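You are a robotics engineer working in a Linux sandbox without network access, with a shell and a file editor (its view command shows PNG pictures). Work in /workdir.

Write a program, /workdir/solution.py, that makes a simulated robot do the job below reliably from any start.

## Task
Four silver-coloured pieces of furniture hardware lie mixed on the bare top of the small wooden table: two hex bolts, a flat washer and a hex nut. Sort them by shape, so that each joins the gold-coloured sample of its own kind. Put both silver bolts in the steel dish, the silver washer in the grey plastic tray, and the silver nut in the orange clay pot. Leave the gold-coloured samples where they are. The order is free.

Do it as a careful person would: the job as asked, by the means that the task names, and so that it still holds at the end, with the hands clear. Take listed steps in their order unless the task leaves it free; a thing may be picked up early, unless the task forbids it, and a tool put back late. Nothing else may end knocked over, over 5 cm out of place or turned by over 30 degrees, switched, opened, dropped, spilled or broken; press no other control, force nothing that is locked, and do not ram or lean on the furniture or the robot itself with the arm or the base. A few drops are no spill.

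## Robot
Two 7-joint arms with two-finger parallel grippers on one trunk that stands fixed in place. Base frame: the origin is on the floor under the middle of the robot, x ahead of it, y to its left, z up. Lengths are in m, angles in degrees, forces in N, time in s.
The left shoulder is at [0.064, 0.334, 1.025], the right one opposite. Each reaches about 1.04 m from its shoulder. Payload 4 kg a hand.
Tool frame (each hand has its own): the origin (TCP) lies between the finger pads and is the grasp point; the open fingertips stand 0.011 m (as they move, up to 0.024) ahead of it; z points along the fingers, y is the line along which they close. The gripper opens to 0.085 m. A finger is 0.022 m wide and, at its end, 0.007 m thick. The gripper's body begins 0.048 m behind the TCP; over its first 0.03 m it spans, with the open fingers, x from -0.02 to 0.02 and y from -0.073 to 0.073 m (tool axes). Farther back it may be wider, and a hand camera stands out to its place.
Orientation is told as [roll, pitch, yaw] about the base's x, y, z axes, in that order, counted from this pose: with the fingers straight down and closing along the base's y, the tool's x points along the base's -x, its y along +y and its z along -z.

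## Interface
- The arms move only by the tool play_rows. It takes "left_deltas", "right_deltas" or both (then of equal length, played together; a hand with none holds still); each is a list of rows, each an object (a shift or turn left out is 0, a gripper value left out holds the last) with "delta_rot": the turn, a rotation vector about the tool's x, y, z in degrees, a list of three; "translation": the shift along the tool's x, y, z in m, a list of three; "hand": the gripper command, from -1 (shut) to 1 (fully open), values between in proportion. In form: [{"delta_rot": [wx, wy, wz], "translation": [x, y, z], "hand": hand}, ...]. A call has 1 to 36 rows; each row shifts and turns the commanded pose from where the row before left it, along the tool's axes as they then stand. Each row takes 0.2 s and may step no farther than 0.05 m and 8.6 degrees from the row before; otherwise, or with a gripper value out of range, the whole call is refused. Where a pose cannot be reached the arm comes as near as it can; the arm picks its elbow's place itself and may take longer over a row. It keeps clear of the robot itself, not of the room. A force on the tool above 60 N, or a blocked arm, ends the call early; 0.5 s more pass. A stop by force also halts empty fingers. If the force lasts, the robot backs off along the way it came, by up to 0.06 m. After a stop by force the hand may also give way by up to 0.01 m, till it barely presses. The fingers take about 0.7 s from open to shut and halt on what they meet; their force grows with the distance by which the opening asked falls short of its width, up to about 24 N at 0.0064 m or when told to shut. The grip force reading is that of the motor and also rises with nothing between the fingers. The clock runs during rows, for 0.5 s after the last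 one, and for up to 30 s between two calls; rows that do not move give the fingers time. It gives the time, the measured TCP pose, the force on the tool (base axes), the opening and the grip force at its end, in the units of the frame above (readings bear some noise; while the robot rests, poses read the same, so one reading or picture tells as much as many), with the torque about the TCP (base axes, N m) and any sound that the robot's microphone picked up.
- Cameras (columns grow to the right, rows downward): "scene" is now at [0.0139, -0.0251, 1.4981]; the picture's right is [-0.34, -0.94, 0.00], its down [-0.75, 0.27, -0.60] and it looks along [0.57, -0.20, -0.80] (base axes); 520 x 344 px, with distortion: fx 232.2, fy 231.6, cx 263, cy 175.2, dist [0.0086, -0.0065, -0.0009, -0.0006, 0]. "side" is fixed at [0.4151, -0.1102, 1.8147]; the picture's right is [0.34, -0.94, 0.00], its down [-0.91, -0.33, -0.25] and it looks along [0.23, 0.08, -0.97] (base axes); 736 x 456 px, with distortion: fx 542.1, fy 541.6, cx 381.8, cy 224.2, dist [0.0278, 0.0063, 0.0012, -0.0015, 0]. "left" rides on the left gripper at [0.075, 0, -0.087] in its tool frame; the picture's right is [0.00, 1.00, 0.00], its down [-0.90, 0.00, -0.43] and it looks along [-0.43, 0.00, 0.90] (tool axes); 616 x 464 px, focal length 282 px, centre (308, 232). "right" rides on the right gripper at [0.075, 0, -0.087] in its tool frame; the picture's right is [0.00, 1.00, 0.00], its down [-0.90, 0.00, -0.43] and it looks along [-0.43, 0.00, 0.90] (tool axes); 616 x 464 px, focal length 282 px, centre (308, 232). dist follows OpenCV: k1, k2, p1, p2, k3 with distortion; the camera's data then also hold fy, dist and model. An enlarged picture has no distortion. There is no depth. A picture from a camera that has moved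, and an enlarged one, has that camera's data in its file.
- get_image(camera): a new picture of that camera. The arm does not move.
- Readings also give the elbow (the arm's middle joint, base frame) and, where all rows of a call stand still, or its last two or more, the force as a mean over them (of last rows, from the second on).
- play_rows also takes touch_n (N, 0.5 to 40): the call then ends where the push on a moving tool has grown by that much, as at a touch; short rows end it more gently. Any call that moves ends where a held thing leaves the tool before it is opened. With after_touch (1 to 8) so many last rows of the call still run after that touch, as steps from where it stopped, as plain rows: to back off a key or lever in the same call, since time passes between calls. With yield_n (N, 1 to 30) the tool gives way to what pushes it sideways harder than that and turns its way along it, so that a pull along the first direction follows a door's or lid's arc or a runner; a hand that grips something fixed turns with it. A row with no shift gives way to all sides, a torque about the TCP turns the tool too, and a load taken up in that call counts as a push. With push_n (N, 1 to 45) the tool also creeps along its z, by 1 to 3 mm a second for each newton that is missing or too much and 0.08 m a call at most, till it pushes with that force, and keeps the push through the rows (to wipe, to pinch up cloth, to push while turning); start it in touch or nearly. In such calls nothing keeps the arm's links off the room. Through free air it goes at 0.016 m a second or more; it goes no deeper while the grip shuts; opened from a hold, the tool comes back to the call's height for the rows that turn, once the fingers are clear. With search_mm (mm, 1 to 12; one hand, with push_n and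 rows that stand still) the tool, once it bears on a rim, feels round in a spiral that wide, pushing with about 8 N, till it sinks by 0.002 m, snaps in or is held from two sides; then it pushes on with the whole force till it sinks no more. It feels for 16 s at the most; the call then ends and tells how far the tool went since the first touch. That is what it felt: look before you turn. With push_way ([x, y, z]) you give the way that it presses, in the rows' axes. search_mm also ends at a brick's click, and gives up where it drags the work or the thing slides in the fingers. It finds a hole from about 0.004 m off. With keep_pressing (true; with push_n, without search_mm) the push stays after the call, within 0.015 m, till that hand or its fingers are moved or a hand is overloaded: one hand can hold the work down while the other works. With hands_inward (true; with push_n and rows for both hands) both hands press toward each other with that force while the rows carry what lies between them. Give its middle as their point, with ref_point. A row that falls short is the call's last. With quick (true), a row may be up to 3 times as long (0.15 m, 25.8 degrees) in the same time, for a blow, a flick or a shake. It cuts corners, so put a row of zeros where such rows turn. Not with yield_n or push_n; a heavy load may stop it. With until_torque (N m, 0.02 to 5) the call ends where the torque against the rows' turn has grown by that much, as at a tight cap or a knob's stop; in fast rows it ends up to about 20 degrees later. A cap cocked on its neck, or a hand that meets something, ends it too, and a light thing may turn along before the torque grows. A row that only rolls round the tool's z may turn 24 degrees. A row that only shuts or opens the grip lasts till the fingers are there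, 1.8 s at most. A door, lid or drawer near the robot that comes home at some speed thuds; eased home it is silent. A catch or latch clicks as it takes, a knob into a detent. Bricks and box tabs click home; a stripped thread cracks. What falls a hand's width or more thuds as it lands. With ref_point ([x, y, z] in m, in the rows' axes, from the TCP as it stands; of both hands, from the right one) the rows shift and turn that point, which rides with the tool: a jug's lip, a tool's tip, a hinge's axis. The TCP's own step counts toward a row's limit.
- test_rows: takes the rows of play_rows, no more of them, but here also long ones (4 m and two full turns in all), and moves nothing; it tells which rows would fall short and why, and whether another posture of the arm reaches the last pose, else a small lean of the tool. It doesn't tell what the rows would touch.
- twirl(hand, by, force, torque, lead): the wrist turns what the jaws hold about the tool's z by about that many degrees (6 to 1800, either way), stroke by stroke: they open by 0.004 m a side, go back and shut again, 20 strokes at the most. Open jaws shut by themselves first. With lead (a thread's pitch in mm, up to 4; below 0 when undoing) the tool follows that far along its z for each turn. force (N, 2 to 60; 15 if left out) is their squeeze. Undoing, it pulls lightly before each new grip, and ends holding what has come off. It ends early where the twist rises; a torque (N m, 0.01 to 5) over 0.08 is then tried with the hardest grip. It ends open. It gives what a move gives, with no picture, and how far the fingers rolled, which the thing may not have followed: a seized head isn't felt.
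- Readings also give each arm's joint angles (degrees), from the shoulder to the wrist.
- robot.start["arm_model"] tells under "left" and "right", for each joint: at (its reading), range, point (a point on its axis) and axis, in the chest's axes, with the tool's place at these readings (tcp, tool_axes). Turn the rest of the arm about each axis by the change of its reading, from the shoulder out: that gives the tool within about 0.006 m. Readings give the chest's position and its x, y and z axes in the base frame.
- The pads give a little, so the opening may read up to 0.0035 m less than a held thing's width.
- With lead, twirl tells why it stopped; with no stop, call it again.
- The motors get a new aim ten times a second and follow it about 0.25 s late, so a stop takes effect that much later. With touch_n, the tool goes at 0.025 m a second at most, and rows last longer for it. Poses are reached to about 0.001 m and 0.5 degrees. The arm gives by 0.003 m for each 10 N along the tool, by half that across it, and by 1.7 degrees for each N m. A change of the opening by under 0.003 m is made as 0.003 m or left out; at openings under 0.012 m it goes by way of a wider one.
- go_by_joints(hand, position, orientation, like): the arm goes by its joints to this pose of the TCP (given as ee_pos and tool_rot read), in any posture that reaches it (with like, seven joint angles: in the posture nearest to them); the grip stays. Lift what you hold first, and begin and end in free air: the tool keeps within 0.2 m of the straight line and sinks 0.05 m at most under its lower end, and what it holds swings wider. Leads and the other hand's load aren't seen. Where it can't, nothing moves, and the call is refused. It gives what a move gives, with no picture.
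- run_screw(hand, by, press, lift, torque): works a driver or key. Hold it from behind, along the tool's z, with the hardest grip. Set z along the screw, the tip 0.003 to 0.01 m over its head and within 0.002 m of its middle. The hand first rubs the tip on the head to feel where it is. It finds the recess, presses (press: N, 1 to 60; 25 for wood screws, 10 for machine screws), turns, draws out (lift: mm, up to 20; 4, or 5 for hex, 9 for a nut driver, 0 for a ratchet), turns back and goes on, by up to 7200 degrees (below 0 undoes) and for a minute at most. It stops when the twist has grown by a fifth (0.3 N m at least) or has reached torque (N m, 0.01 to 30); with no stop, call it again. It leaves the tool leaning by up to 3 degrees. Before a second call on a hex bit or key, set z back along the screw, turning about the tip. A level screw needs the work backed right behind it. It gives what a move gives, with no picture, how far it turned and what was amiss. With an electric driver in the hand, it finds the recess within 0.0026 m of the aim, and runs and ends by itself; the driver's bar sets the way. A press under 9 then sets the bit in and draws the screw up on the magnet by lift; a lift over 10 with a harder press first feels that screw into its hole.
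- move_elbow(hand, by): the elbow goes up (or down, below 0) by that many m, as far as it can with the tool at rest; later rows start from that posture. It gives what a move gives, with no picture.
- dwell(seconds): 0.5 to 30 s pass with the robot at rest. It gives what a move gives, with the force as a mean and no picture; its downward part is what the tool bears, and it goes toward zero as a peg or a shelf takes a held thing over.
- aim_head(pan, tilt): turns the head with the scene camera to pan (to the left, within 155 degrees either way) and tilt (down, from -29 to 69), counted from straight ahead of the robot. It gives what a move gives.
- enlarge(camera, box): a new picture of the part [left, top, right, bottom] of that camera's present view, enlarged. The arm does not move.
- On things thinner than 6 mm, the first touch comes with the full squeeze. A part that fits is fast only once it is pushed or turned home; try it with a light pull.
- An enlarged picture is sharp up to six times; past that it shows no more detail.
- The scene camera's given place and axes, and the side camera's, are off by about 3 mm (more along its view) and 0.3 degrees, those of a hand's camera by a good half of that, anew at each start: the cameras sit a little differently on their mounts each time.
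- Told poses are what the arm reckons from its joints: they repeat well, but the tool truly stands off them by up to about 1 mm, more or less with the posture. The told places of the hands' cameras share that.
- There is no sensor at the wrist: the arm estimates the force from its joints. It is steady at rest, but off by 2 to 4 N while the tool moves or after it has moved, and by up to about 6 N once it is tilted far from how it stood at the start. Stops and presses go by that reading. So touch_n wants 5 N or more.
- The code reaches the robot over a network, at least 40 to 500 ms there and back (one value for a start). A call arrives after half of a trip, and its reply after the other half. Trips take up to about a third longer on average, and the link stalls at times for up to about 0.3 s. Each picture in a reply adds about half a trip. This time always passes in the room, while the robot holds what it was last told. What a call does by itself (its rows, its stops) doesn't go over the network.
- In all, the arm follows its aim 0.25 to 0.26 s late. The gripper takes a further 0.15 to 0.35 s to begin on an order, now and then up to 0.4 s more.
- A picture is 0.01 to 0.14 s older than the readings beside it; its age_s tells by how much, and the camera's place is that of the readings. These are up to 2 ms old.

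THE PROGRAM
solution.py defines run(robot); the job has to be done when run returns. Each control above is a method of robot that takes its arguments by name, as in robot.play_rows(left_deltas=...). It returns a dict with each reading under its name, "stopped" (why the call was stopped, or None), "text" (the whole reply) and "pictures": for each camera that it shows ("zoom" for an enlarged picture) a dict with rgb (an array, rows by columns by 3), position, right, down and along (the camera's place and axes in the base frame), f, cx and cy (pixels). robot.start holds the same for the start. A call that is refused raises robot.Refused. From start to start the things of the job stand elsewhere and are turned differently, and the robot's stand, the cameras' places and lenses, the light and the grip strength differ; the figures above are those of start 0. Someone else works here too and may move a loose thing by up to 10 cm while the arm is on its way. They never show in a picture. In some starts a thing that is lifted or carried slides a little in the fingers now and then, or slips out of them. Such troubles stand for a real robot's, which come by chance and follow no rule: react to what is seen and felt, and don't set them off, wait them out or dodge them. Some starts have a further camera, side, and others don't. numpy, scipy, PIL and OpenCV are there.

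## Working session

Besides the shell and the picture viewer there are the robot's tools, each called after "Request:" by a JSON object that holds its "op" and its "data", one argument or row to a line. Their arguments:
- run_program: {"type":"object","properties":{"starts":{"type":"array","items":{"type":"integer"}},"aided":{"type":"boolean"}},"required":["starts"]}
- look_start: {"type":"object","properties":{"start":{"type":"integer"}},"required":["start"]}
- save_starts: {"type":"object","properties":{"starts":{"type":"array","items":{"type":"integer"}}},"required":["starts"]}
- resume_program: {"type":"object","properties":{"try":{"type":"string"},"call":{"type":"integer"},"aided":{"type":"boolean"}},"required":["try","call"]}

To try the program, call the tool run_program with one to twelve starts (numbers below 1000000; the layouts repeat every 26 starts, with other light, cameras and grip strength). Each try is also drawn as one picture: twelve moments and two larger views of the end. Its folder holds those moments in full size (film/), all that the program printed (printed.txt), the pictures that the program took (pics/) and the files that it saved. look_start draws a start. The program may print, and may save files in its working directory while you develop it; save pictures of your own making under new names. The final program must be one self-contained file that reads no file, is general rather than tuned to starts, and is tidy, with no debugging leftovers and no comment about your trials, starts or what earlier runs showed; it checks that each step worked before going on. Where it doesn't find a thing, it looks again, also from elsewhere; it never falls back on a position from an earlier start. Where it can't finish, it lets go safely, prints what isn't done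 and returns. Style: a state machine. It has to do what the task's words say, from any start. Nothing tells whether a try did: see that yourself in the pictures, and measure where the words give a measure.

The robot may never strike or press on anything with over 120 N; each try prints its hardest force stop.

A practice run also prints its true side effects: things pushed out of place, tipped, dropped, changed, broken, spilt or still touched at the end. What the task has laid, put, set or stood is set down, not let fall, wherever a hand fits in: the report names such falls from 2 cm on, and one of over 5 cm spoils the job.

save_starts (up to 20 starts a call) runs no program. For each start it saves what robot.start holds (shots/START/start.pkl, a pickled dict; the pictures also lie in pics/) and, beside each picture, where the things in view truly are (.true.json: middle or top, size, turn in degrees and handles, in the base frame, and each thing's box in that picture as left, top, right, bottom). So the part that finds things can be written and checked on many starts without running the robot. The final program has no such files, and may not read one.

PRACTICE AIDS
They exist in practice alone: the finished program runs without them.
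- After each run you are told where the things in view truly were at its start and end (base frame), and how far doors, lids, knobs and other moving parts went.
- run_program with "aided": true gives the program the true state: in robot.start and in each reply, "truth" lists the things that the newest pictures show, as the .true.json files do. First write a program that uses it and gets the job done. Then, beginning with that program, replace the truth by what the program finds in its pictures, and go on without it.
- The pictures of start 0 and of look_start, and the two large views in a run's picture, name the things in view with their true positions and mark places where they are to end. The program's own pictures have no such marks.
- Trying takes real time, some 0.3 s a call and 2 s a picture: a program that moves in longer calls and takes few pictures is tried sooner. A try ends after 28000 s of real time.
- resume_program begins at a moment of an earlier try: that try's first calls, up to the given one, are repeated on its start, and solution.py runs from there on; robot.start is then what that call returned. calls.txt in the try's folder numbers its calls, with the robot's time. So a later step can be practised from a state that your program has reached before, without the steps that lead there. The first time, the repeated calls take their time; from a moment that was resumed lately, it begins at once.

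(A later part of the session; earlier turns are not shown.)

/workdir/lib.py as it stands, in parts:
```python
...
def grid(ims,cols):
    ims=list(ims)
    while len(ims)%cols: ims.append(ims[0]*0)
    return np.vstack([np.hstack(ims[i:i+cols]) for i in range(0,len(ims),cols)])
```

```bash
cd /workdir && cat src/a_geometry.py && cat src/b_vision.py | head -330
```

```text
"""Sort two silver bolts, a washer and a nut into the vessels that hold their gold samples.

The left arm folds away and the right arm does the work. A state machine finds the table,
the vessels and the parts in pictures, plans each grip together with its set-down against
a model of the corner, and checks every step by sight or feel before it goes on.
Lengths are in metres and angles in radians, except where the robot wants degrees.
"""
import itertools
from collections import Counter
from dataclasses import dataclass, field, replace

import cv2
import numpy as np
from scipy.spatial.transform import Rotation

DEG = np.pi / 180
UP = np.array([0.0, 0.0, 1.0])

VESSEL_FOR = {"bolt": "dish", "washer": "tray", "nut": "pot"}
WANTED = Counter(bolt=2, washer=1, nut=1)

# Sizes of the furniture and the things.
TOP = 0.800
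TABLE_HALF = np.array([0.25, 0.30])
TRAY_HALF = np.array([0.094, 0.062])
WALL = 0.004
FLOOR = {"dish": 0.004, "tray": 0.003, "pot": 0.005}
HEIGHT = {"dish": 0.031, "tray": 0.034, "pot": 0.078,
          "bolt": 0.020, "washer": 0.003, "nut": 0.013}
RADIUS = {"dish": 0.055, "tray": 0.113, "pot": 0.043,
          "bolt": 0.028, "washer": 0.020, "nut": 0.014}
NUT_FLATS = 0.024
HEAD_LENGTH, HEAD_RADIUS, SHANK_RADIUS, BOLT_AXIS = 0.008, 0.011, 0.006, 0.009

# Fixtures round the table as rounded boxes: low corner, high corner, rounding.
# x and y count from the middle of the table, z from the floor.
FIXTURES = [
    ((0.25, -3.0, 0.0), (1.0, 3.0, 3.0), 0.0),         # wall
    ((0.21, -0.065, 1.16), (0.3, 0.065, 1.34), 0.0),   # gas alarm
    ((0.24, 0.0, 1.3), (0.24, 0.0, 3.0), 0.015),       # its conduit
    ((-0.45, 0.325, 0.0), (0.3, 1.1, 1.255), 0.0),     # furnace
    ((-0.395, 0.357, 1.25), (0.3, 1.1, 3.0), 0.0),     # its duct
    ((-0.52, 0.35, 0.6), (-0.4, 1.1, 1.05), 0.0),      # its controls
    ((0.035, 0.24, 1.10), (0.035, 0.4, 3.0), 0.06),    # its flue
    ((-0.75, -0.43, 0.0), (-0.75, -0.43, 3.0), 0.06),  # ceiling post
    ((-3.0, -0.2, 0.0), (-1.28, 3.0, 3.0), 0.0),       # shelves
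]
# The robot's own mast, head and deck, in the base frame.
TRUNK = [
    ((-0.04, 0.0, 0.7), (-0.02, 0.0, 1.5), 0.035),
    ((-0.02, 0.0, 1.5), (0.0, 0.0, 1.52), 0.09),
    ((-0.15, -0.55, 0.6), (0.17, 0.55, 0.76), 0.0),
]

# A pose is [x, y, z, tilt_x, tilt_y, spin]: the place of the point TIP ahead of the TCP,
# a level rotation vector, and a turn about the vertical that is never wrapped.
TIP = 0.024
FINGERS_DOWN = np.diag([-1.0, 1.0, -1.0])
FULL_OPENING = 0.085
PAD_HALF = 0.011
CAMERA_PLACE = np.array([0.075, 0.0, -0.087 - TIP])


class Setback(Exception):
    """A step did not work out; the message says what was seen or felt."""


@dataclass
class Thing:
    """A part or a vessel. A bolt's yaw points at its head, a nut's at a corner."""
    kind: str
    xy: np.ndarray
    yaw: float = 0.0
    length: float = 0.051
    base: float = 0.0
    contents: list = field(default_factory=list)

    def place(self, points):
        """Own frame to base frame."""
        return points @ turn(self.yaw).T + [*self.xy, TOP + self.base]

    def local(self, xy):
        return (xy - self.xy) @ turn(self.yaw)[:2, :2]

    def outside(self, xy):
        """How far places lie outside the thing, seen from above."""
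        own = self.local(xy)
        if self.kind == "tray":
            return (np.abs(own) - TRAY_HALF).max(-1)
        return norm(own) - RADIUS[self.kind]

    def outward(self, xy):
        """The level direction straight out of the thing at a place."""
        ways = ring(1, 0, 72)[:, :2] @ turn(self.yaw)[:2, :2].T
        return ways[np.argmax(self.outside(xy + 0.001 * ways))]

    def heights(self, xy):
        """Height of the thing's upper side over the table at these places."""
        own = self.local(xy)
        tall = HEIGHT[self.kind]
        if self.kind == "pot":
            return np.interp(norm(own), [0.023, 0.0335, 0.038, 0.0385, 0.043],
                             [FLOOR["pot"], 0.062, 0.062, tall, tall], right=0)
        if self.kind == "dish":
            return np.interp(norm(own), [0.037, 0.052, 0.055],
                             [FLOOR["dish"], tall, tall], right=0)
        if self.kind == "tray":
            return np.interp(self.outside(xy), [-0.007, -0.004, 0],
                             [FLOOR["tray"], tall, tall], right=0)
        if self.kind == "bolt":
            along, across = own[..., 0], np.abs(own[..., 1])
            radius = np.where(along > self.length / 2 - HEAD_LENGTH, HEAD_RADIUS, SHANK_RADIUS)
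            crown = BOLT_AXIS + np.sqrt(np.maximum(radius ** 2 - across ** 2, 0))
            return (self.base + crown) * (across < radius) * (np.abs(along) < self.length / 2)
        return (self.base + tall) * (self.outside(xy) < 0)

    def surface(self):
        """Points on a part, in the base frame."""
        if self.kind != "bolt":
            radius = RADIUS[self.kind]
            return self.place(np.vstack([ring(radius, 0), ring(radius / 2, 0),
                                         ring(radius, HEIGHT[self.kind])]))
        end = self.length / 2
        rings = [ring(SHANK_RADIUS, s, 8) for s in np.linspace(-end, end - HEAD_LENGTH, 6)]
        rings += [ring(BOLT_AXIS, s, 8) for s in (end - HEAD_LENGTH, end)]
        return self.place(np.vstack(rings)[:, [2, 0, 1]] + BOLT_AXIS * UP)

    def move_to(self, other):
        """Take another thing's place and turn, along with the contents."""
        by = wrap(other.yaw - self.yaw, np.pi)
        for thing in self.contents:
            thing.xy = other.xy + turn(by)[:2, :2] @ (thing.xy - self.xy)
            thing.yaw += by
        self.xy, self.yaw = other.xy, self.yaw + by

    def middle(self):
        return self.place(HEIGHT[self.kind] / 2 * UP)


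def norm(vectors):
    return np.linalg.norm(vectors, axis=-1)


def bearing(vectors):
    return np.arctan2(vectors[..., 1], vectors[..., 0])


def wrap(angle, period=2 * np.pi):
    return (angle + period / 2) % period - period / 2


def turn(yaw):
    c, s = np.cos(yaw), np.sin(yaw)
    return np.array([[c, -s, 0], [s, c, 0], [0, 0, 1]])


def ring(radius, z, count=24):
    angles = np.arange(count) * 2 * np.pi / count
    return np.stack([radius * np.cos(angles), radius * np.sin(angles), np.full(count, z)], 1)


def combinations(*axes):
    return np.array(list(itertools.product(*axes)), float)


def lattice(low, high, step):
    """Places in a rectangle, as an array of rows (along x) by columns (along y) by 2."""
    axes = [np.arange(a, b + step / 2, step) for a, b in zip(low, high)]
    return np.stack(np.meshgrid(*axes, indexing="ij"), -1)


def at_height(places, height):
    """Points so high over places on the table."""
    return np.concatenate([places, np.full_like(places[..., :1], TOP + height)], -1)


def disc(radius):
    return cv2.getStructuringElement(cv2.MORPH_ELLIPSE, (2 * radius + 1,) * 2)


def attitude(poses):
    """Tool axes (as matrix columns) of one pose or of many."""
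    tilt = Rotation.from_rotvec(poses[..., 3:] * [1, 1, 0])
    spin = Rotation.from_rotvec(poses[..., 3:] * UP)
    return (tilt * spin).as_matrix() @ FINGERS_DOWN


def tool_axes(angles):
    """Tool axes from rows of yaw, lean (along the closing line) and pitch (about it)."""
    return Rotation.from_euler("ZXY", angles).as_matrix() @ FINGERS_DOWN


def carried(poses, points):
    """Where points that ride with the tool are at one pose or at many."""
    return points @ np.swapaxes(attitude(poses), -1, -2) + poses[..., None, :3]


def raised(pose, by):
    return pose + [0, 0, by, 0, 0, 0]


def fingertip_reach(opening):
    """How far the fingertips stand ahead of the pose's point; they swing on links."""
    return np.sqrt(0.0575 ** 2 - (opening / 2 - 0.0055) ** 2) - 0.033 - TIP


def finger_points(opening):
    """Points on the edges of the fingers and their links, in tool axes."""
    face, tip = opening / 2, fingertip_reach(opening)
    knuckle = (face + 0.031, tip - 0.050)
    root = (0.067, np.interp(opening, [0, 0.05, 0.085], [-0.088, -0.100, -0.112]))
    edges = [
        (PAD_HALF, (face, tip), (face + 0.007, tip)),
        (PAD_HALF / 3, (face, tip), (face + 0.007, tip)),
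        (PAD_HALF, (face + 0.007, tip), (face + 0.007, tip - 0.038)),
        (0.007, (face + 0.013, tip - 0.007), (face + 0.013, tip - 0.037)),
        (0.008, (face + 0.013, tip - 0.037), (face + 0.021, tip - 0.0415)),
        (0.012, (face + 0.023, tip - 0.0425), (face + 0.030, tip - 0.046)),
        (0.012, knuckle, root),
        (0.004, knuckle, root),
        (0.019, (face + 0.006, tip - 0.060), (0.015, -0.105)),
    ]
    side = [(x, *point) for x, a, b in edges
            for point in np.linspace(a, b, int(norm(np.subtract(a, b)) / 0.005) + 2)]
    return np.vstack([np.array(side) * mirror for mirror in combinations((1, -1), (1, -1), [1])])


def body_points():
    """Points on the rest of the hand: barrel, wrist, plug box, camera and sensor housing."""
    boxes = [((-0.054, -0.017, -0.145), (-0.036, 0.017, -0.108)),
             ((0.066, -0.014, -0.140), (0.098, 0.014, -0.108)),
             ((0.045, -0.046, -0.191), (0.079, 0.046, -0.164))]
    rings = [(0.039, -0.127), (0.040, -0.19), (0.044, -0.23), (0.048, -0.27),
             (0.055, -0.31), (0.055, -0.35), (0.045, -0.38)]
    return np.vstack([*(ring(radius, z, 16) for radius, z in rings),
                      *(combinations(*np.linspace(a, b, 3).T) for a, b in boxes)])


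def hand_points(opening):
    return np.vstack([finger_points(opening), body_points()])


def thinned(points, cell=0.012):
    """Fewer points that still span the same shape."""
    points = points[np.argsort(-norm(points[:, :2]))]
    return points[np.unique(np.round(points / cell), axis=0, return_index=True)[1]]


class Relief:
    """Height map of the table top with some things on it."""
    STEP = 0.001

    def __init__(self, table, things):
        self.low = table - TABLE_HALF - 0.08
        places = lattice(self.low, table + TABLE_HALF + 0.08, self.STEP)
        heights = np.zeros(places.shape[:2], np.float32)
        for thing in itertools.chain(things, *(t.contents for t in things)):
            ends = (thing.xy - self.low)[:, None] + np.array([-1.1, 1.1]) * RADIUS[thing.kind]
            patch = tuple(slice(*end) for end in np.maximum(ends / self.STEP, 0).astype(int))
            heights[patch] = np.maximum(heights[patch], thing.heights(places[patch]))
        self.widened = {0: heights + TOP}

    def rise(self, points, margin):
        """How far each set of points must go up to clear the things, widened by a margin."""
        cells = round(margin / self.STEP)
        if cells not in self.widened:
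            self.widened[cells] = cv2.dilate(self.widened[0], disc(cells))
        heights = self.widened[cells]
        index = tuple(np.clip((points[..., k] - self.low[k]) / self.STEP + 0.5,
                              0, heights.shape[k] - 1).astype(np.int32) for k in (0, 1))
        return (heights[index] - points[..., 2]).max(-1)


class World:
    """What is known of the corner: where the table is and what stands on and round it."""

    def __init__(self, table):
        self.table = table
        self.vessels = {}
        self.parts = []
        self.other_arm = []

    def relief(self, without=None):
        parts = [part for part in self.parts if part is not without]
        return Relief(self.table, [*self.vessels.values(), *parts])

    def gap(self, points):
        """Distance of each point from the nearest fixture or other part of the robot."""
        shift = np.append(self.table, 0)
        boxes = [(low + shift, high + shift, r) for low, high, r in FIXTURES]
        return np.min([norm(points - np.clip(points, low, high)) - r
                       for low, high, r in boxes + TRUNK + self.other_arm], axis=0)

    def forget(self, part, within=0.015):
        self.parts = [other for other in self.parts if norm(other.xy - part.xy) > within]

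    def places(self, step):
        return lattice(self.table - TABLE_HALF, self.table + TABLE_HALF, step)

    def is_bare(self, xy):
        return (self.off_table(xy) < -0.004
                and all(vessel.outside(xy) > 0.003 for vessel in self.vessels.values()))

    def off_table(self, xy):
        return (np.abs(xy - self.table) - TABLE_HALF).max(-1)


# ----------------------------------------------------------------------------------------
# Seeing
# ----------------------------------------------------------------------------------------

# What stands out from the wood by its colour. Upright steel faces mirror the wood, so of
# the dish, the nut and the washer only the top shows.
SILHOUETTE = {
    "pot": np.vstack([ring(0.043, HEIGHT["pot"]), ring(0.042, 0.060), ring(0.028, 0)]),
    "dish": ring(RADIUS["dish"], HEIGHT["dish"]),
    "tray": combinations(*np.outer(TRAY_HALF, (-1, 1)), (0, HEIGHT["tray"])),
    "washer": ring(RADIUS["washer"], HEIGHT["washer"]),
    "nut": ring(RADIUS["nut"], HEIGHT["nut"], 6),
}


class View:
    """A picture as tones: warmth (log red/blue), redness (log red/green) and log brightness.
    What lies outside it, or behind one of the `hidden` clouds of points, reads as NaN."""
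    WOOD_STEP = 0.005

    def __init__(self, picture, hidden=(), shift=0.0):
        self.eye = np.array(picture["position"], float) + shift
        self.axes = np.array([picture["right"], picture["down"], picture["along"]], float)
        self.focal = np.array([picture["f"], picture.get("fy", picture["f"])])
        self.centre = np.array([picture["cx"], picture["cy"]]) - 0.5
        self.distortion = picture.get("dist", np.zeros(5))
        self.size = np.array(picture["rgb"].shape[1::-1])
        smooth = cv2.GaussianBlur(np.float32(picture["rgb"]), (0, 0), 0.8)
        red, green, blue = cv2.split(np.log(smooth + 4))
        self.tones = cv2.merge([red - blue, red - green, green])
        mask = np.zeros(red.shape, np.uint8)
        for points in hidden:
            cv2.fillConvexPoly(mask, cv2.convexHull(np.int32(self.project(points))), 1)
        self.tones[mask > 0] = np.nan
        self.wood = self.wood_corner = None

    def project(self, points):
        local = (points - self.eye) @ self.axes.T
        x, y = (np.clip(local[..., k] / np.maximum(local[..., 2], 1e-3), -5, 5) for k in (0, 1))
        k1, k2, p1, p2, k3 = self.distortion
        r2 = np.minimum(x * x + y * y, 3)
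        gain = 1 + r2 * (k1 + r2 * (k2 + r2 * k3))
        bent = [x * gain + 2 * p1 * x * y + p2 * (r2 + 2 * x * x),
                y * gain + 2 * p2 * x * y + p1 * (r2 + 2 * y * y)]
        return np.stack(bent, -1) * self.focal + self.centre

    def sample(self, places, height):
        """The tones at places on a level over the table."""
        pixels = self.project(at_height(places, height))
        return read_off(self.tones, pixels, borderValue=(np.nan,) * 3)

    def balanced(self, world):
        """Map the tones of the bare wood, which drift with the light across the table."""
        places = world.places(self.WOOD_STEP)
        tones = self.sample(places, 0)
        bare = np.isfinite(tones[..., 0]) & open_table(self.eye, world, places, 0)
        if bare.sum() < 10:
            raise Setback("a picture shows none of the table")
        typical = np.median(tones[bare], axis=0)
        self.wood, self.wood_corner = typical, places[0, 0]
        for _ in range(4):
            alike = bare & (np.abs(tones - self.wood)[..., :2] < (0.11, 0.07)).all(-1)
            weight = cv2.erode(np.float32(alike), disc(1))[..., None]
            sums = cv2.GaussianBlur(np.dstack([np.nan_to_num(tones - typical) * weight, weight]),
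                                    (0, 0), 0.025 / self.WOOD_STEP)
            self.wood = typical + sums[..., :3] / (sums[..., 3:] + 0.002)
        return self

    def tint(self, places, height):
        """The tones, less those of the wood nearby."""
        cells = (places - self.wood_corner)[..., ::-1] / self.WOOD_STEP
        wood = read_off(self.wood, cells, borderMode=cv2.BORDER_REPLICATE)
        return self.sample(places, height) - wood

    def grey(self, places, height):
        """0 for wood, gold and clay, 1 for steel and grey plastic."""
        return np.clip(-self.tint(places, height)[..., 0] / 0.35, 0, 1)

    def coloured_like(self, kind, places, height):
        """From 0 for wood to 1 for the colour of a kind of thing."""
        if kind == "pot":
            return np.clip(self.tint(places, height)[..., 1] / 0.3, 0, 1)
        gain = 1.7 if kind == "dish" else 1  # it mirrors the room, so is only just grey in places
        return np.minimum(gain * self.grey(places, height), 1)


def read_off(image, pixels, **border):
    rows = np.float32(pixels).reshape(-1, *pixels.shape[-2:])
    return cv2.remap(image, rows, None, cv2.INTER_LINEAR, **border).reshape(*pixels.shape[:-1], -1)


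def hand_clouds(pose, opening):
    """The palm, the fingers and their links, as clouds that hide things from the camera."""
    face, tip = opening / 2, fingertip_reach(opening)
    finger = np.vstack([combinations((-0.013, 0.013), (face - 0.002, face + 0.009), [tip + 0.002]),
                        combinations((-0.013, 0.013), (face - 0.002, face + 0.014),
                                     (tip - 0.007, tip - 0.04))])
    links = np.vstack([combinations((-0.015, 0.015), (face, face + 0.031), [tip - 0.04]),
                       combinations((-0.021, 0.021), (face - 0.001, face + 0.01), [tip - 0.04]),
                       combinations((-0.021, 0.021), (0.005, 0.075), [-0.11])])
    palm = combinations((-0.042, 0.042), (-0.04, 0.04), (-0.12, -0.09))
    clouds = [palm, finger, links, finger * [1, -1, 1], links * [1, -1, 1]]
    return [carried(pose, cloud) for cloud in clouds]


def mounting_error(view, pose, opening):
    """How far the hand camera sits from its told place, in tool axes, judged by where the
    edges of the finger pads show in its picture."""
    face, tip = opening / 2, fingertip_reach(opening) - 0.0014
    near, far, back, root = PAD_HALF, -PAD_HALF, face + 0.0072, tip - 0.030
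    edges = np.array([((near - 0.003, face, tip), (far + 0.003, face, tip)),
                      ((near - 0.0006, face, tip - 0.0006), (near - 0.0006, back, tip - 0.0006)),
                      ((far, face, tip - 0.003), (far, face, root)),
                      ((near, back, tip - 0.003), (near, back, root))])
    edges = np.vstack([edges, edges * [1, -1, 1]])
    points = np.linspace(edges[:, 0], edges[:, 1], 10)
    along = np.diff(view.project(carried(pose, edges)), axis=1)[:, 0]
    across = 1.5 * along[:, ::-1] * [1, -1] / norm(along)[:, None]
    error = np.zeros(3)
    for span, count in ((0.008, 17), (0.0012, 9)):
        trials = error + combinations(*[np.linspace(-span, span, count)] * 3)
        pixels = view.project(carried(pose, points - trials[:, None, None]))
        sides = [read_off(view.tones, (pixels + side).reshape(len(trials), -1, 2))
                 for side in (across, -across)]
        error = trials[np.argmax(np.sqrt(norm(sides[0] - sides[1])).mean(1))]
    return error


def find_table(views):
    """The middle of the table top, from where wood ends at its back and sides, or None.
    The front edge is no help: the table's own frame lies behind it."""
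    step, band = 0.005, 4
    places = lattice((0.0, -1.0), (1.5, 1.0), step)
    half = np.round(TABLE_HALF / step)
    cells = lattice(-half - band, half + band, 1)
    inset = half - np.abs(cells)
    back, sides = (np.sign(inset[..., k]) * (inset[..., k] <= band) * (inset[..., 1 - k] > band)
                   for k in (0, 1))
    scores = np.zeros((2, *places.shape[:2]))
    for view in views:
        warmth = view.sample(places, 0)[..., 0]
        shown = np.float32(np.isfinite(warmth))
        for score, edge in zip(scores, (back * (cells[..., 0] > 0), sides)):
            strips = [np.float32(strip / strip.sum()) for strip in (edge > 0, edge < 0)]
            shares = [cv2.filter2D(shown, -1, strip) for strip in strips]
            inner, outer = (cv2.filter2D(np.nan_to_num(warmth), -1, strip) / (share + 0.01)
                            for strip, share in zip(strips, shares))
            score += (inner - outer).clip(0) * np.minimum(*shares)
    agreement = scores.clip(0).prod(0)
    best = np.unravel_index(np.argmax(agreement), agreement.shape)
    return places[best] if agreement[best] > 0.15 ** 2 else None


def cast(eye, points, height):
    """Where the lines of sight through points meet a level over the table."""
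    rays = points - eye
    return eye[:2] + rays[..., :2] * (TOP + height - eye[2]) / np.minimum(rays[..., 2:], -1e-3)


def outline(eye, points, height, count=60):
    """Places round the silhouette of a cloud of points, cast on a level, and their normals."""
    corners = cv2.convexHull(np.float32(cast(eye, points, height)))[:, 0]
    sides = np.roll(corners, -1, 0) - corners
    way = np.cumsum([0, *norm(sides)])
    marks = (np.arange(count) + 0.5) * way[-1] / count
    index = np.searchsorted(way, marks) - 1
    along = sides[index] / norm(sides[index])[:, None]
    return corners[index] + along * (marks - way[index])[:, None], along[:, ::-1] * [1, -1]


def open_table(eye, world, places, height, border=0.004):
    """Which places are seen against the table top, and not before or behind a vessel."""
    free = world.off_table(cast(eye, at_height(places, height), 0)) < -border
    for vessel in world.vessels.values():
        body = np.vstack([SILHOUETTE[vessel.kind], ring(0.042 * (vessel.kind == "dish"), 0)])
        rim, normals = outline(eye, vessel.place(body), height, 30)
        near = ((places > rim.min(0) - 0.02) & (places < rim.max(0) + 0.02)).all(-1)
        free[near] &= (places[near] @ normals.T - (rim * normals).sum(1)).max(-1) > 0.004
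    return free


def edge_strengths(view, thing, blur, shifts=np.zeros((1, 2))):
    """How sharply the thing's colour ends along its outline, for each shift of the thing."""
    height = thing.base + HEIGHT[thing.kind]
    blur = max(blur, 1.5 * norm(thing.middle() - view.eye) / view.focal[0])
    depths = np.linspace(-2.25, 2.25, 10)
    weights = -depths * np.exp(-depths ** 2 / 2)
    rim, normals = outline(view.eye, thing.place(SILHOUETTE[thing.kind]), height)
    probes = rim[:, None] + normals[:, None] * depths[:, None] * blur + shifts[:, None, None]
    steps = view.coloured_like(thing.kind, probes, height) @ weights
    return steps.clip(0) / weights.clip(0).sum()


def fit(view, thing, span, swing=0.0):
    """Shift and turn a thing until its outline lies on the picture's edges.
    Gives None if too little of the outline is in view or has an edge under it."""
    while span > 0.0004:
        shifts = lattice((-span, -span), (span, span), span / 3).reshape(-1, 2)
        trials = []
        for yaw in thing.yaw + np.unique(np.linspace(-swing, swing, 7)):
            turned = replace(thing, yaw=yaw)
            edges = edge_strengths(view, turned, max(span / 3, 0.0012), shifts)
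            scores = np.sqrt(np.nan_to_num(edges, nan=0.3) + 0.1).mean(1)
            best = np.argmax(scores)
            trials.append((scores[best], replace(turned, xy=thing.xy + shifts[best]), edges[best]))
        _, thing, edges = max(trials, key=lambda trial: trial[0])
        span, swing = span / 2, swing / 2
    shown = np.isfinite(edges)
    return thing if shown.mean() > 0.35 and (edges[shown] > 0.2).mean() > 0.6 else None


def fits_better(view, thing, other):
    """Whether more of a thing's outline than of another's has an edge under it."""
    new, old = (np.nansum(edge_strengths(view, each, 0.003).clip(0, 0.5) - 0.25)
                for each in (thing, other))
    return new > old + 1


def seen_gone(view, thing):
    """Whether a view shows that a thing is no longer where it was, even if it shows only some
    of that place."""
    if thing.kind in FLOOR:
        signs, needed = edge_strengths(view, thing, 0.003)[0], 0.4
    else:
        crest = {"bolt": np.linspace((-0.016, 0, 0.011), (0.012, 0, 0.011), 24),
                 "washer": ring(0.0145, HEIGHT["washer"]), "nut": ring(0.0095, HEIGHT["nut"])}
        points = thing.place(crest[thing.kind])
        signs, needed = view.grey(points[:, :2], points[0, 2] - TOP), 0.7
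    signs = signs[np.isfinite(signs)]
    return len(signs) >= 12 and (signs > 0.25).mean() < needed


def blobs(mask, places, least_area, unseen=None):
    """The places of each patch of a mask, largest first, but for those that reach the unseen."""
    cell = np.prod(places[1, 1] - places[0, 0])
    count, labels, stats, _ = cv2.connectedComponentsWithStats(np.uint8(mask))
    cut = set() if unseen is None else set(labels[cv2.dilate(np.uint8(unseen), disc(2)) > 0])
    found = [places[labels == i] for i in range(1, count)
             if stats[i, cv2.CC_STAT_AREA] * cell > least_area and i not in cut]
    return sorted(found, key=len, reverse=True)


def long_axis(blob):
    return bearing(np.linalg.eigh(np.cov(blob.T))[1][:, 1])


def extent(blob):
    """Length and breadth of a patch."""
    return np.ptp(blob @ turn(long_axis(blob))[:2, :2], axis=0)


def find_vessels(view, world):
    places = world.places(0.003)
    found = []
    for kind, least, most in (("pot", 0.05, 0.2), ("dish", 0.08, 0.13), ("tray", 0.15, 0.26)):
        mask = np.uint8(view.coloured_like(kind, places, HEIGHT[kind]) > 0.45)
        contours, _ = cv2.findContours(mask, cv2.RETR_LIST, cv2.CHAIN_APPROX_SIMPLE)
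        for contour in contours:
            if cv2.contourArea(contour) < 300:
                cv2.fillPoly(mask, [contour], 1)
        for blob in blobs(cv2.morphologyEx(mask, cv2.MORPH_OPEN, disc(6)), places, 0.002):
            if not least < extent(blob)[0] < most:
                continue
            guess = Thing(kind, blob.mean(0), long_axis(blob) if kind == "tray" else 0.0)
            vessel = fit(view, guess, 0.03, 12 * DEG if kind == "tray" else 0.0)
            if vessel:
                found.append(vessel)
                break
    return found


def bolt_from(blob, base=0.0):
    """A bolt along a patch: the wider end is the head, and the shank gives the axis."""
    bolt = Thing("bolt", blob.mean(0), long_axis(blob), base=base)
    for _ in range(3):
        along, across = bolt.local(blob).T
        tail, head = along < along.min() + 0.011, along > along.max() - 0.011
        if np.std(across[tail]) > np.std(across[head]):
            bolt.yaw, head = bolt.yaw + np.pi, tail
        if (~head).sum() > 20:
            bolt.xy = blob[~head].mean(0)
            bolt.yaw += wrap(long_axis(blob[~head]) - bolt.yaw, np.pi)
    along = bolt.local(blob)[:, 0]
    bolt.xy = bolt.place(np.array([(along.min() + along.max()) / 2, 0, 0]))[:2]
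    bolt.length = np.clip(np.ptp(along), 0.04, 0.053)
    return bolt


def part_from(view, blob):
    """Tell a grey patch's kind by its size and shape, and find how the part lies."""
    length, breadth = extent(blob)
    if length > 0.066 or breadth < 0.005:
        return None
    if length > 0.033 and breadth < 0.028:
        return bolt_from(blob)
    if length > 0.036:
        guess = Thing("washer", blob.mean(0))
        return fit(view, guess, 0.008) or guess
    guess = Thing("nut", blob.mean(0))
    return fit(view, guess, 0.004, 30 * DEG) or guess


def find_parts(view, world):
    """The silver parts that lie on the bare table in a view."""
    height = 0.010
    places = world.places(0.001)
    grey = view.grey(places, height)
    unseen = np.isnan(grey) | ~steeply_seen(view.eye, places)
    mask = cv2.morphologyEx(np.uint8(grey > 0.5), cv2.MORPH_CLOSE, disc(1))
    # Near an edge of the table, long straight runs of grey are the room behind it.
    runs = sum(cv2.morphologyEx(np.uint8(~(grey < 0.35)), cv2.MORPH_OPEN, np.ones(line))
               for line in ((1, 65), (65, 1)))
    room = cv2.dilate(runs, disc(1)) > 0
    room &= ~open_table(view.eye, world, places, height, 0.012)
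    mask &= open_table(view.eye, world, places, height, -0.002) & ~room
    parts = [part_from(view, blob) for blob in blobs(mask, places, 130e-6, unseen)]
    return [part for part in parts if part and world.is_bare(part.xy)]


def steeply_seen(eye, places):
    return norm(places - eye[:2]) < 1.5 * (eye[2] - TOP)


def surroundings(part):
    return part.xy + ring(RADIUS[part.kind] + 0.003, 0)[:, :2]


def share_in_sight(eye, world, part):
```

```bash
cd /workdir && sed -n '331,700p' src/b_vision.py; cat show.py; cat runs/024_start26/printed.txt; cat runs/024_start26/trace.txt | tail -60
```

```text
    """How much of a part's surroundings shows from a place, clear of the vessels."""
    around = surroundings(part)
    return (steeply_seen(eye, around) & open_table(eye, world, around, 0.01, -0.05)).mean()


@dataclass
class Look:
    """A view into a vessel, the hand's pose for it, and the vessel as it stood."""
    pose: np.ndarray
    view: View
    vessel: Thing


def inside(vessel):
    """Places over a vessel, and which of them lie well within its wall."""
    half = TRAY_HALF + 0.015 if vessel.kind == "tray" else np.full(2, RADIUS[vessel.kind])
    places = lattice(-half, half, 0.001) @ turn(vessel.yaw)[:2, :2].T + vessel.xy
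    return places, vessel.outside(places) < (-0.016 if vessel.kind == "pot" else -0.009)


def lying_in(vessel, kind, blob):
    if kind == "bolt":
        return bolt_from(blob, FLOOR[vessel.kind])
    return Thing(kind, blob.mean(0), base=FLOOR[vessel.kind])


def find_sample(view, vessel):
    """The gold sample in a vessel, as a list of none or one. The pot's dark floor is so
    narrow that its sample can only lie near the middle."""
    kind = next(part for part, home in VESSEL_FOR.items() if home == vessel.kind)
    if vessel.kind == "pot":
        return [Thing(kind, vessel.xy, base=FLOOR["pot"])]
    places, within = inside(vessel)
    height = FLOOR[vessel.kind] + HEIGHT[kind] / 2
    within &= vessel.outside(
        cast(view.eye, at_height(places, height), HEIGHT[vessel.kind])) < -0.008
    gold = np.uint8(within & (view.grey(places, height) < 0.15))
    found = blobs(cv2.morphologyEx(gold, cv2.MORPH_CLOSE, disc(2)), places, 150e-6)
    return [lying_in(vessel, kind, blob) for blob in found[:1]]


def changes(before, after, height):
    """How a later look differs from an earlier one at the places over a vessel: by how much
    edges have grown, and by how much each tone lies outside those that were near."""
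    old, new = (cv2.GaussianBlur(look.view.sample(inside(look.vessel)[0], height), (0, 0), 0.9)
                for look in (before, after))
    shown = cv2.erode(np.uint8(np.isfinite(old + new).all(-1)), disc(2))
    old, new = np.nan_to_num([old, new - np.nanmedian(new - old, axis=(0, 1))])
    old_edges, new_edges = (norm(np.dstack(np.gradient(tones, axis=(0, 1))))
                            for tones in (old, new))
    beyond = new - np.clip(new, cv2.erode(old, disc(1)), cv2.dilate(old, disc(1)))
    return shown * (new_edges - 1.3 * cv2.dilate(old_edges, disc(1))), shown[..., None] * beyond


def largest_patch(marks, places, reach):
    """The places of the largest group of marks that could be one part, or None."""
    _, labels, stats, _ = cv2.connectedComponentsWithStats(np.uint8(marks))
    strokes = np.uint8((labels > 0) & (stats[labels, cv2.CC_STAT_AREA] > 25))
    groups = cv2.morphologyEx(strokes, cv2.MORPH_CLOSE, disc(reach), borderValue=0) | strokes
    return next((blob for blob in blobs(groups, places, 130e-6) if extent(blob)[0] < 0.085), None)


def find_newcomer(before, after, kind, world):
    """The part that has come to a vessel between two looks, or None. A washer can stand on
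    its edge, so it is also looked for on the tray's wall and against it."""
    vessel = after.vessel
    places, within = inside(vessel)
    if kind == "washer":
        edges, tones = changes(before, after, HEIGHT["tray"])
        marks = (edges > 0.022) | (np.abs(tones[..., 0]) > 0.12) | (tones[..., 2] > 0.25)
        gold = np.uint8(within & (after.view.grey(places, HEIGHT["tray"]) < 0.15))
        marks &= cv2.dilate(cv2.erode(gold, disc(2)), disc(7)) == 0
        marks &= (vessel.outside(places) < -0.002) | (world.off_table(places) < -0.015)
        blob = largest_patch(marks, places, 8)
    else:
        height = FLOOR[vessel.kind] + HEIGHT[kind] * (1.3 if kind == "nut" else 0.5)
        edges, tones = changes(before, after, height)
        marks = (edges > 0.06) | (kind == "nut") & (np.abs(tones[..., 0]) > 0.3)
        blob = largest_patch(marks & within, places, 4)
    return None if blob is None else lying_in(vessel, kind, blob)
import sys,glob,pickle,cv2,numpy as np
from lib import grid
def folder(run):
    r,_,n=str(run).partition('s'); return glob.glob(f'/workdir/runs/{int(r):03d}_start{n or "*"}')[0]
def log(run): return pickle.load(open(folder(run)+'/log.pkl','rb'))
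def pic(e): return {**e['picture'],'rgb':cv2.imdecode(e['picture']['rgb'],1)}
if __name__=='__main__':
    ims=[]
    for a in sys.argv[1:]:
        r,idx=a.split(':'); L=log(r)
        for i in map(int,idx.split(',')):
            im=cv2.resize(pic(L[i])['rgb'][...,::-1],(385,290),interpolation=cv2.INTER_AREA); cv2.putText(im,f"{r}:{i} {L[i]['state']}",(4,16),0,.55,(0,255,255),1); ims.append(im)
    cv2.imwrite('/workdir/v/a.png',grid(ims,min(4,len(ims))))
carry2: drop [-9. 64.]
take: the washer is not properly between the fingers
carry2: drop [-73.  62.]
carry2: drop [-93. -14.]
confirm: the washer is not to be seen in the tray
Not done: 1 washer not seen in the tray.cat: runs/024_start26/trace.txt: No such file or directory
```

```bash
cd /workdir && ls runs/024_start26 runs/024_start26/pics | head -80 && cat exp6.py && tail -40 runs/024_start26/calls.txt | cut -c1-160
```

```text
runs/024_start26:
calls.txt
film
film.png
pics
printed.txt
solution.py

runs/024_start26/pics:
000_left.json
000_left.png
000_right.json
000_right.png
000_scene.json
000_scene.png
000_side.json
000_side.png
008_right.json
008_right.png
011_right.json
011_right.png
012_zoom.json
012_zoom.png
014_right.json
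014_right.png
015_zoom.json
015_zoom.png
018_right.json
018_right.png
032_right.json
032_right.png
035_right.json
035_right.png
036_zoom.json
036_zoom.png
039_right.json
039_right.png
053_right.json
053_right.png
055_right.json
055_right.png
056_zoom.json
056_zoom.png
060_right.json
060_right.png
072_right.json
072_right.png
075_right.json
075_right.png
076_zoom.json
076_zoom.png
078_right.json
078_right.png
088_right.json
088_right.png
089_zoom.json
089_zoom.png
092_right.json
092_right.png
107_right.json
107_right.png
109_right.json
109_right.png
110_zoom.json
110_zoom.png
113_right.json
113_right.png
def run(robot):
    WANTED.clear(); WANTED['washer']=1
    rng=np.random.default_rng(int(abs(robot.start['right_ee_pos'][0])*1e5)+1)
    offs=[.002,.000,-.001,-.003]
    carry,choose,lay=Sorter.carry,Sorter.choose,Sorter.lay_flat
    def choose2(s):
        if s.sorted['washer']: return s.finish
        ws=[p for p in s.world.parts if p.kind=='washer']
        if not ws: return s.finish
        s.part=ws[0]; return s.inspect if 'tray' in s.looks else s.study
    def carry2(s):
        if not offs: return carry(s)
        off=offs.pop(0); arm=s.arm; tray=s.world.vessels['tray']
        own=np.array([-.094-off,rng.uniform(-.045,.045),0]) if rng.random()<.4 else np.array([rng.uniform(-.08,0),.062+off,0])
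        p=arm.pose.copy(); p[:3]=replace(tray,yaw=wrap(tray.yaw,np.pi)).place(own)+.043*UP+np.append(arm.pose[:2]-s.part.xy,0); p=arm.within_reach(p)
        arm.play(plan_travel(arm,s.world,p,s.grip.loaded_hand(),.01)); arm.set_opening(.05); s.holding=False
        raise Setback('drop %s'%(own[:2]*1e3).round())
    def lay2(s):
        print('lay_flat depth %.0f'%(s.home().outside(s.part.xy)*1e3)); return lay(s)
    Sorter.choose,Sorter.carry,Sorter.lay_flat=choose2,carry2,lay2; Sorter.MOST_SETBACKS=10; Sorter.MOST_SWEEPS=7
    Sorter(robot).run()
50 107.2 s play_rows
51 108.2 s play_rows
52 109.6 s play_rows
53 111.0 s play_rows
54 116.4 s play_rows
55 116.5 s get_image
56 121.5 s play_rows
57 121.6 s get_image
58 122.0 s enlarge
59 126.6 s play_rows
60 126.7 s get_image
61 128.5 s play_rows
62 131.3 s play_rows
63 135.4 s play_rows
64 136.9 s play_rows
65 137.6 s play_rows
66 140.1 s play_rows
67 140.8 s play_rows
68 140.9 s get_image
69 141.2 s enlarge
70 145.6 s play_rows
71 145.6 s get_image
72 148.0 s play_rows
73 148.8 s play_rows
74 149.5 s play_rows
75 151.9 s play_rows
76 152.7 s play_rows
77 154.0 s play_rows
78 155.3 s play_rows
79 157.9 s play_rows
80 159.1 s play_rows
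81 160.1 s play_rows
82 165.7 s play_rows
83 166.5 s play_rows
84 166.5 s get_image
85 171.1 s play_rows
86 171.2 s get_image
87 171.6 s enlarge
88 176.0 s play_rows
89 176.1 s get_image
```

```bash
cd /workdir && cat src/d_plan.py
```

```text
# ----------------------------------------------------------------------------------------
# Choosing grips and set-downs
# ----------------------------------------------------------------------------------------

@dataclass
class Grip:
    """How a part is taken: the pose, the opening before the grip, and the width between.
    A leaning hand can `sink` further once its fingers are SNUG round the part."""
    SNUG = 0.007

    part: Thing
    pose: np.ndarray
    angles: np.ndarray
    opening: float
    width: float
    sink: float
    cost: float

    def in_hand(self, points):
        return (points - self.pose[:3] + self.sink * UP) @ attitude(self.pose)

    def release(self):
        return min(self.width + (0.005 if self.part.kind == "nut" else 0.007), FULL_OPENING)

    def loaded_hand(self):
        return np.vstack([hand_points(self.release()), self.in_hand(self.part.surface())])


@dataclass
class Style:
    """A family of grips. The part turns by `skew` as the fingers shut on it."""
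    yaws: tuple
    leans: tuple
    pitches: np.ndarray
    width: float
    opening: float
    along: float = 0.0
    skew: float = 0.0
    cost: float = 0.0


# For each part: how high the fingertips and the point of contact are over the table, and
# what a pitch of 10 degrees costs. Round shanks and thin washers want the whole pad down low.
FINGERTIP_HEIGHT = {"bolt": 0.0005, "washer": 0.0005, "nut": 0.003}
CONTACT_HEIGHT = {"bolt": 0.007, "washer": 0.0015, "nut": 0.010}
PITCH_COST = {"bolt": 0.4, "washer": 3.5, "nut": 0.25}
AWKWARD_COST = 2.5


def grip_styles(part):
    """The ways to take a part, the plainest first."""
    pitches = np.arange(-55, 56, 5)
    styles = []
    for play, cost in ((0.016, 0.0), (0.009, 0.7)):
        if part.kind == "washer":
            width = 2 * RADIUS["washer"]
            styles.append(Style(range(0, 360, 10), (0,), np.arange(-36, 37, 2), width,
                                width + play, cost=cost))
        elif part.kind == "nut":
            styles += [Style(range(0, 360, 60), (-6, 0, 6), pitches, NUT_FLATS,
                             NUT_FLATS + play + abs(skew) / 5000,
                             skew=skew * DEG, cost=cost + abs(skew) / 6) for skew in (0, -15, 15)]
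        else:
            styles.append(Style((90, 270), (0,), pitches, part.length,
                                part.length + play + 0.004, cost=cost + 3))
            styles += [Style((0, 180), (-12, -6, 0, 6, 12), pitches, 2 * SHANK_RADIUS,
                             0.016 + play + abs(skew) / 2500, part.length / 2 - 0.023,
                             skew * DEG, cost + abs(skew) / 7)
                       for skew in (0, -10, 10, -20, 20, -30, 30)]
    return sorted(styles, key=lambda style: style.cost)


def pad_middle(pitch, depth):
    """Level offset from the tip of the middle of a pitched pad, so high over its low corner."""
    slope = np.maximum(np.abs(np.tan(pitch)), 1e-6)
    corner = PAD_HALF * np.cos(pitch)
    span = np.clip(depth * (slope + 1 / slope), 0.005, 2 * PAD_HALF / np.cos(pitch))
    return np.sign(pitch) * (corner + depth * slope - span / 2)


def pose_costs(arm, world, relief, poses, shape):
    """What each pose costs for its twist and its lack of room; infinite if it cannot be had."""
    twist = np.abs(arm.twist(poses))
    fit = (arm.overreach(poses) < 0) & (twist < arm.MAX_TWIST)
    costs = np.where(fit, 0.15 * twist ** 2, np.inf)
    if fit.any():
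        points = carried(poses[fit], shape)
        room = sum(relief.rise(points, margin) < 0 for margin in (0.002, 0.004, 0.007, 0.014))
        gap = world.gap(carried(poses[fit], thinned(shape))).min(-1)
        costs[fit] += np.array([np.inf, 3, 1.2, 0.4, 0])[room]
        costs[fit] += np.where(gap > arm.ROOM_GAP, 120 * np.maximum(0.022 - gap, 0), np.inf)
    return costs


def grips_in_style(arm, world, relief, part, style):
    """The grips of one style that are in reach and touch nothing else."""
    held = replace(part, yaw=part.yaw + style.skew)
    angles = combinations(style.yaws, style.leans, style.pitches) * DEG + [held.yaw, 0, 0]
    yaw, lean, pitch = angles.T
    axes = tool_axes(angles)
    ahead = np.stack([np.cos(yaw), np.sin(yaw), 0 * yaw], 1)
    height = FINGERTIP_HEIGHT[part.kind]
    places = (part.place(np.array([style.along, 0, height]))
              - ahead * pad_middle(pitch, CONTACT_HEIGHT[part.kind] - height)[:, None])
    lowest = [(axes[:, 2] @ finger_points(opening).T).min(1)
              for opening in (style.opening, style.width + Grip.SNUG, style.width)]
    places[:, 2] -= np.min(lowest, axis=0)
    sinks = np.min(lowest[1:], axis=0) - np.min(lowest, axis=0)
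    poses = arm.pose_from(places, axes)
    costs = (style.cost + PITCH_COST[part.kind] * np.abs(pitch) / (10 * DEG) + 60 * lean ** 2
             + pose_costs(arm, world, relief, poses, hand_points(style.opening)))
    return [Grip(held, poses[i], angles[i], style.opening, style.width, sinks[i], costs[i])
            for i in np.flatnonzero(np.isfinite(costs))]


def possible_grips(arm, world, relief, part):
    grips = []
    for style in grip_styles(part):
        if len(grips) > 20 and grips[20].cost < style.cost:
            break
        grips += grips_in_style(arm, world, relief, part, style)
        grips.sort(key=lambda grip: grip.cost)
    return grips


def set_downs(arm, world, relief, grip):
    """Lowest poses in which the hand can let a part go in its vessel: (cost, pose) pairs."""
    vessel = world.vessels[VESSEL_FOR[grip.part.kind]]
    half_height = HEIGHT[grip.part.kind] / 2
    span, step, margin, off_centre = {"pot": ((0.008, 0.008), 0.002, 0.001, 300),
                                      "dish": ((0.030, 0.030), 0.003, 0.002, 20),
                                      "tray": ((0.060, 0.020), 0.010, 0.008, 5)}[vessel.kind]
    offsets = lattice(-np.array(span), span, step).reshape(-1, 2)
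    offsets = offsets[norm(offsets) <= max(span)]
    spots = vessel.place(np.column_stack([offsets, np.full(len(offsets), FLOOR[vessel.kind])]))
    spot_cost = off_centre * norm(offsets)
    if vessel.kind == "tray":
        for other in vessel.contents:
            spot_cost += 100 * np.maximum(0.055 - norm(spots[:, :2] - other.xy), 0)

    lined_up = vessel.kind == "dish" and vessel.contents
    first = vessel.contents[0].yaw if lined_up else arm.heading(vessel.xy)
    angles = [(yaw, *tilt) for yaw in first + np.arange(0, 360, 15) * DEG
              for tilt in {tuple(grip.angles[1:]), (0, 0)}]
    middle = grip.in_hand(grip.part.middle())
    part = grip.in_hand(grip.part.surface())
    shape = grip.loaded_hand()
    halfway = np.tile(at_height(vessel.xy, 0.55 * HEIGHT[vessel.kind]), (len(angles), 1))
    poses = arm.leaned_clear(arm.pose_from(halfway, tool_axes(angles)), world, shape)
    poses = poses[np.abs(arm.twist(poses)) < arm.MAX_TWIST]

    low_parts = np.vstack([finger_points(grip.release()), part]) - middle
    choices = []
    for axes in attitude(poses):
        fall = relief.rise(low_parts @ axes.T + spots[:, None], margin) - half_height
        cost = spot_cost + fall_cost(fall)
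        if vessel.kind != "pot":
            heading = bearing(axes @ attitude(grip.pose).T @ turn(grip.part.yaw)[:, 0])
            lying = replace(grip.part, yaw=heading).surface() - grip.part.place(np.zeros(3))
            cost += 300 * relief.rise(lying + spots[:, None], margin)
        choices.append((np.argmin(cost), cost.min() - fall_cost(fall[np.argmin(cost)])))
    best, cost = map(np.array, zip(*choices))
    spare = 0.006 if grip.part.kind == "washer" else 0.001  # it may tip between the pads
    for _ in range(3):
        poses[:, :3] = spots[best] - attitude(poses) @ middle
        lift = relief.rise(carried(poses, shape), margin) + spare
        poses[:, 2] += lift
        poses = arm.leaned_clear(poses, world, shape)
    cost += fall_cost(lift - half_height - spare) + 0.1 * np.abs(poses[:, 5] - grip.pose[5])
    return sorted(zip(cost, poses), key=lambda pair: pair[0])


def fall_cost(fall):
    return 0.6 * (fall / 0.01) ** 2


def ranked_grips(arm, world, part):
    """Grips in the order of their own cost plus that of the best set-down they allow."""
    relief = world.relief(without=part)
    prices, ranked = {}, []
    for grip in possible_grips(arm, world, relief, part):
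        side = round((grip.angles[0] - grip.part.yaw) / DEG) if part.kind == "bolt" else 0
        hold = (side, *np.round(grip.angles[1:] / (5 * DEG)))
        if hold not in prices and len(prices) < (40 if part.kind == "nut" else 10):
            options = set_downs(arm, world, relief, grip)
            prices[hold] = options[0][0] if options else np.inf
        total = grip.cost + prices.get(hold, 20)
        if np.isfinite(total):
            ranked.append((total, grip))
    return [grip for _, grip in sorted(ranked, key=lambda pair: pair[0])]


def awkwardness(arm, world, things, places):
    """By how much, in all, places lack the reach and the room for a hand from straight above."""
    wrists = at_height(places, arm.HAND_LENGTH)
    lacks = [norm(wrists - arm.shoulder) - arm.WRIST_REACH + 0.015, world.off_table(places) + 0.04,
             0.09 - world.gap(wrists), 0.09 - world.gap(at_height(places, 0.12))]
    lacks += [0.6 * HEIGHT[thing.kind] + 0.025 - thing.outside(places) for thing in things]
    return np.clip(lacks, 0, None).sum(0)


def useful_shifts(arm, world, part):
    """Straight slides that bring a part to an easier place and past all else, the best first."""
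    things = [*world.vessels.values(), *(other for other in world.parts if other is not part)]
    shifts = np.vstack([ring(way, 0, 24)[:, :2] for way in (0.025, 0.05, 0.075, 0.1, 0.14, 0.18)])
    gains = (awkwardness(arm, world, things, part.xy) - 0.1 * norm(shifts)
             - awkwardness(arm, world, things, part.xy + shifts))
    tracks = np.linspace(0, shifts, 16, axis=1)[:, :, None] + part.surface()[:, :2]
    gaps = np.min([thing.outside(tracks).min(-1) for thing in things], axis=0)
    free = gaps.min(1) > np.minimum(gaps[:, 0], 0.005) - 0.0005
    free &= world.off_table(part.xy + shifts) < -0.025
    return [shifts[i] for i in np.argsort(-gains) if free[i] and gains[i] > 0.004]


def possible_drags(arm, world, part):
    """Pairs of poses between which the shut fingertips, pressing on a part, can slide it."""
    relief, shape = world.relief(without=part), hand_points(0.0)
    yaws, tilts = np.arange(0, 360, 15), np.arange(-42, 43, 6)
    angles = np.vstack([combinations(yaws, tilts, [0]), combinations(yaws, [0], tilts)]) * DEG
    if part.kind == "bolt":  # the lowest edge of the fingertips must lie across the shank
        angles = angles[np.abs(np.sin(angles[:, 0] + np.pi / 2 * (angles[:, 2] != 0))) > 0.7]
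    axes = tool_axes(angles + [part.yaw, 0, 0])
    corners = combinations((-PAD_HALF, PAD_HALF), (-0.006, 0.006), [0]) @ np.swapaxes(axes, 1, 2)
    lowest = corners[..., 2:] < corners[..., 2:].min(1, keepdims=True) + 1e-4
    crest = at_height(part.xy, part.heights(part.xy))
    poses = arm.pose_from(crest - (corners * lowest).sum(1) / lowest.sum(1), axes)
    costs = pose_costs(arm, world, relief, poses, shape) + 2 * norm(poses[:, 3:5])
    order = np.argsort(costs)[:min(60, np.isfinite(costs).sum())]
    poses, costs = poses[order], costs[order]
    for shift in useful_shifts(arm, world, part)[:12] if len(poses) else ():
        step = np.pad(shift, (0, 4))
        totals = costs + np.max([pose_costs(arm, world, relief, poses + share * step, shape)
                                 for share in np.linspace(0, 1, 8)], axis=0)
        for i in np.argsort(totals)[:min(3, np.isfinite(totals).sum())]:
            yield poses[i], poses[i] + step


def possible_sweeps(arm, world, vessel, place):
    """Pairs of poses between which the shut fingertips skim a vessel's wall, toward the side
    of it on which something leans. From the second they can go down beside the wall."""
    depth, shape = vessel.outside(place) + WALL / 2, hand_points(0.0)
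    wall = place - depth * vessel.outward(place)
    away = np.copysign(1, depth) * vessel.outward(place)
    grid = combinations(np.arange(4) * np.pi / 2, np.arange(0.016, 0.031, 0.002))
    axes = tool_axes(np.outer(bearing(away) + grid[:, 0], [1, 0, 0]))
    lows = arm.pose_from(at_height(wall + np.outer(grid[:, 1], away), 0.012), axes)
    lows = arm.leaned_clear(lows, world, shape)
    costs = 500 * grid[:, 1] + pose_costs(arm, world, world.relief(), lows, shape)
    for i in np.argsort(costs)[:np.isfinite(costs).sum()]:
        lowest = carried(lows[i], shape)[:, 2].min()
        end = raised(lows[i], TOP + HEIGHT[vessel.kind] + 0.0015 - lowest)
        start = np.append(wall - 0.038 * away, end[2:])
        yield arm.within_reach(start), end
```

```bash
cd /workdir && ls runs/024_start26/pics/*.png | tail -22 | xargs -n1 basename | tr '\n' ' '; rm -f v/a.png; python3 - <<'E'
import cv2,glob
from lib import grid
fs=sorted(glob.glob('runs/024_start26/pics/*.png'))
z=[f for f in fs if 'zoom' in f][-1]; i=fs.index(z)
sel=fs[i-2:i+4]
ims=[]
for f in sel:
    im=cv2.resize(cv2.imread(f),(462,348)); cv2.putText(im,f.split('/')[-1],(4,16),0,.55,(0,255,255),1); ims.append(im)
cv2.imwrite('v/a.png',grid(ims,3))
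E
```

```text
014_right.png 015_zoom.png 018_right.png 032_right.png 035_right.png 036_zoom.png 039_right.png 053_right.png 055_right.png 056_zoom.png 060_right.png 072_right.png 075_right.png 076_zoom.png 078_right.png 088_right.png 089_zoom.png 092_right.png 107_right.png 109_right.png 110_zoom.png 113_right.png 
```

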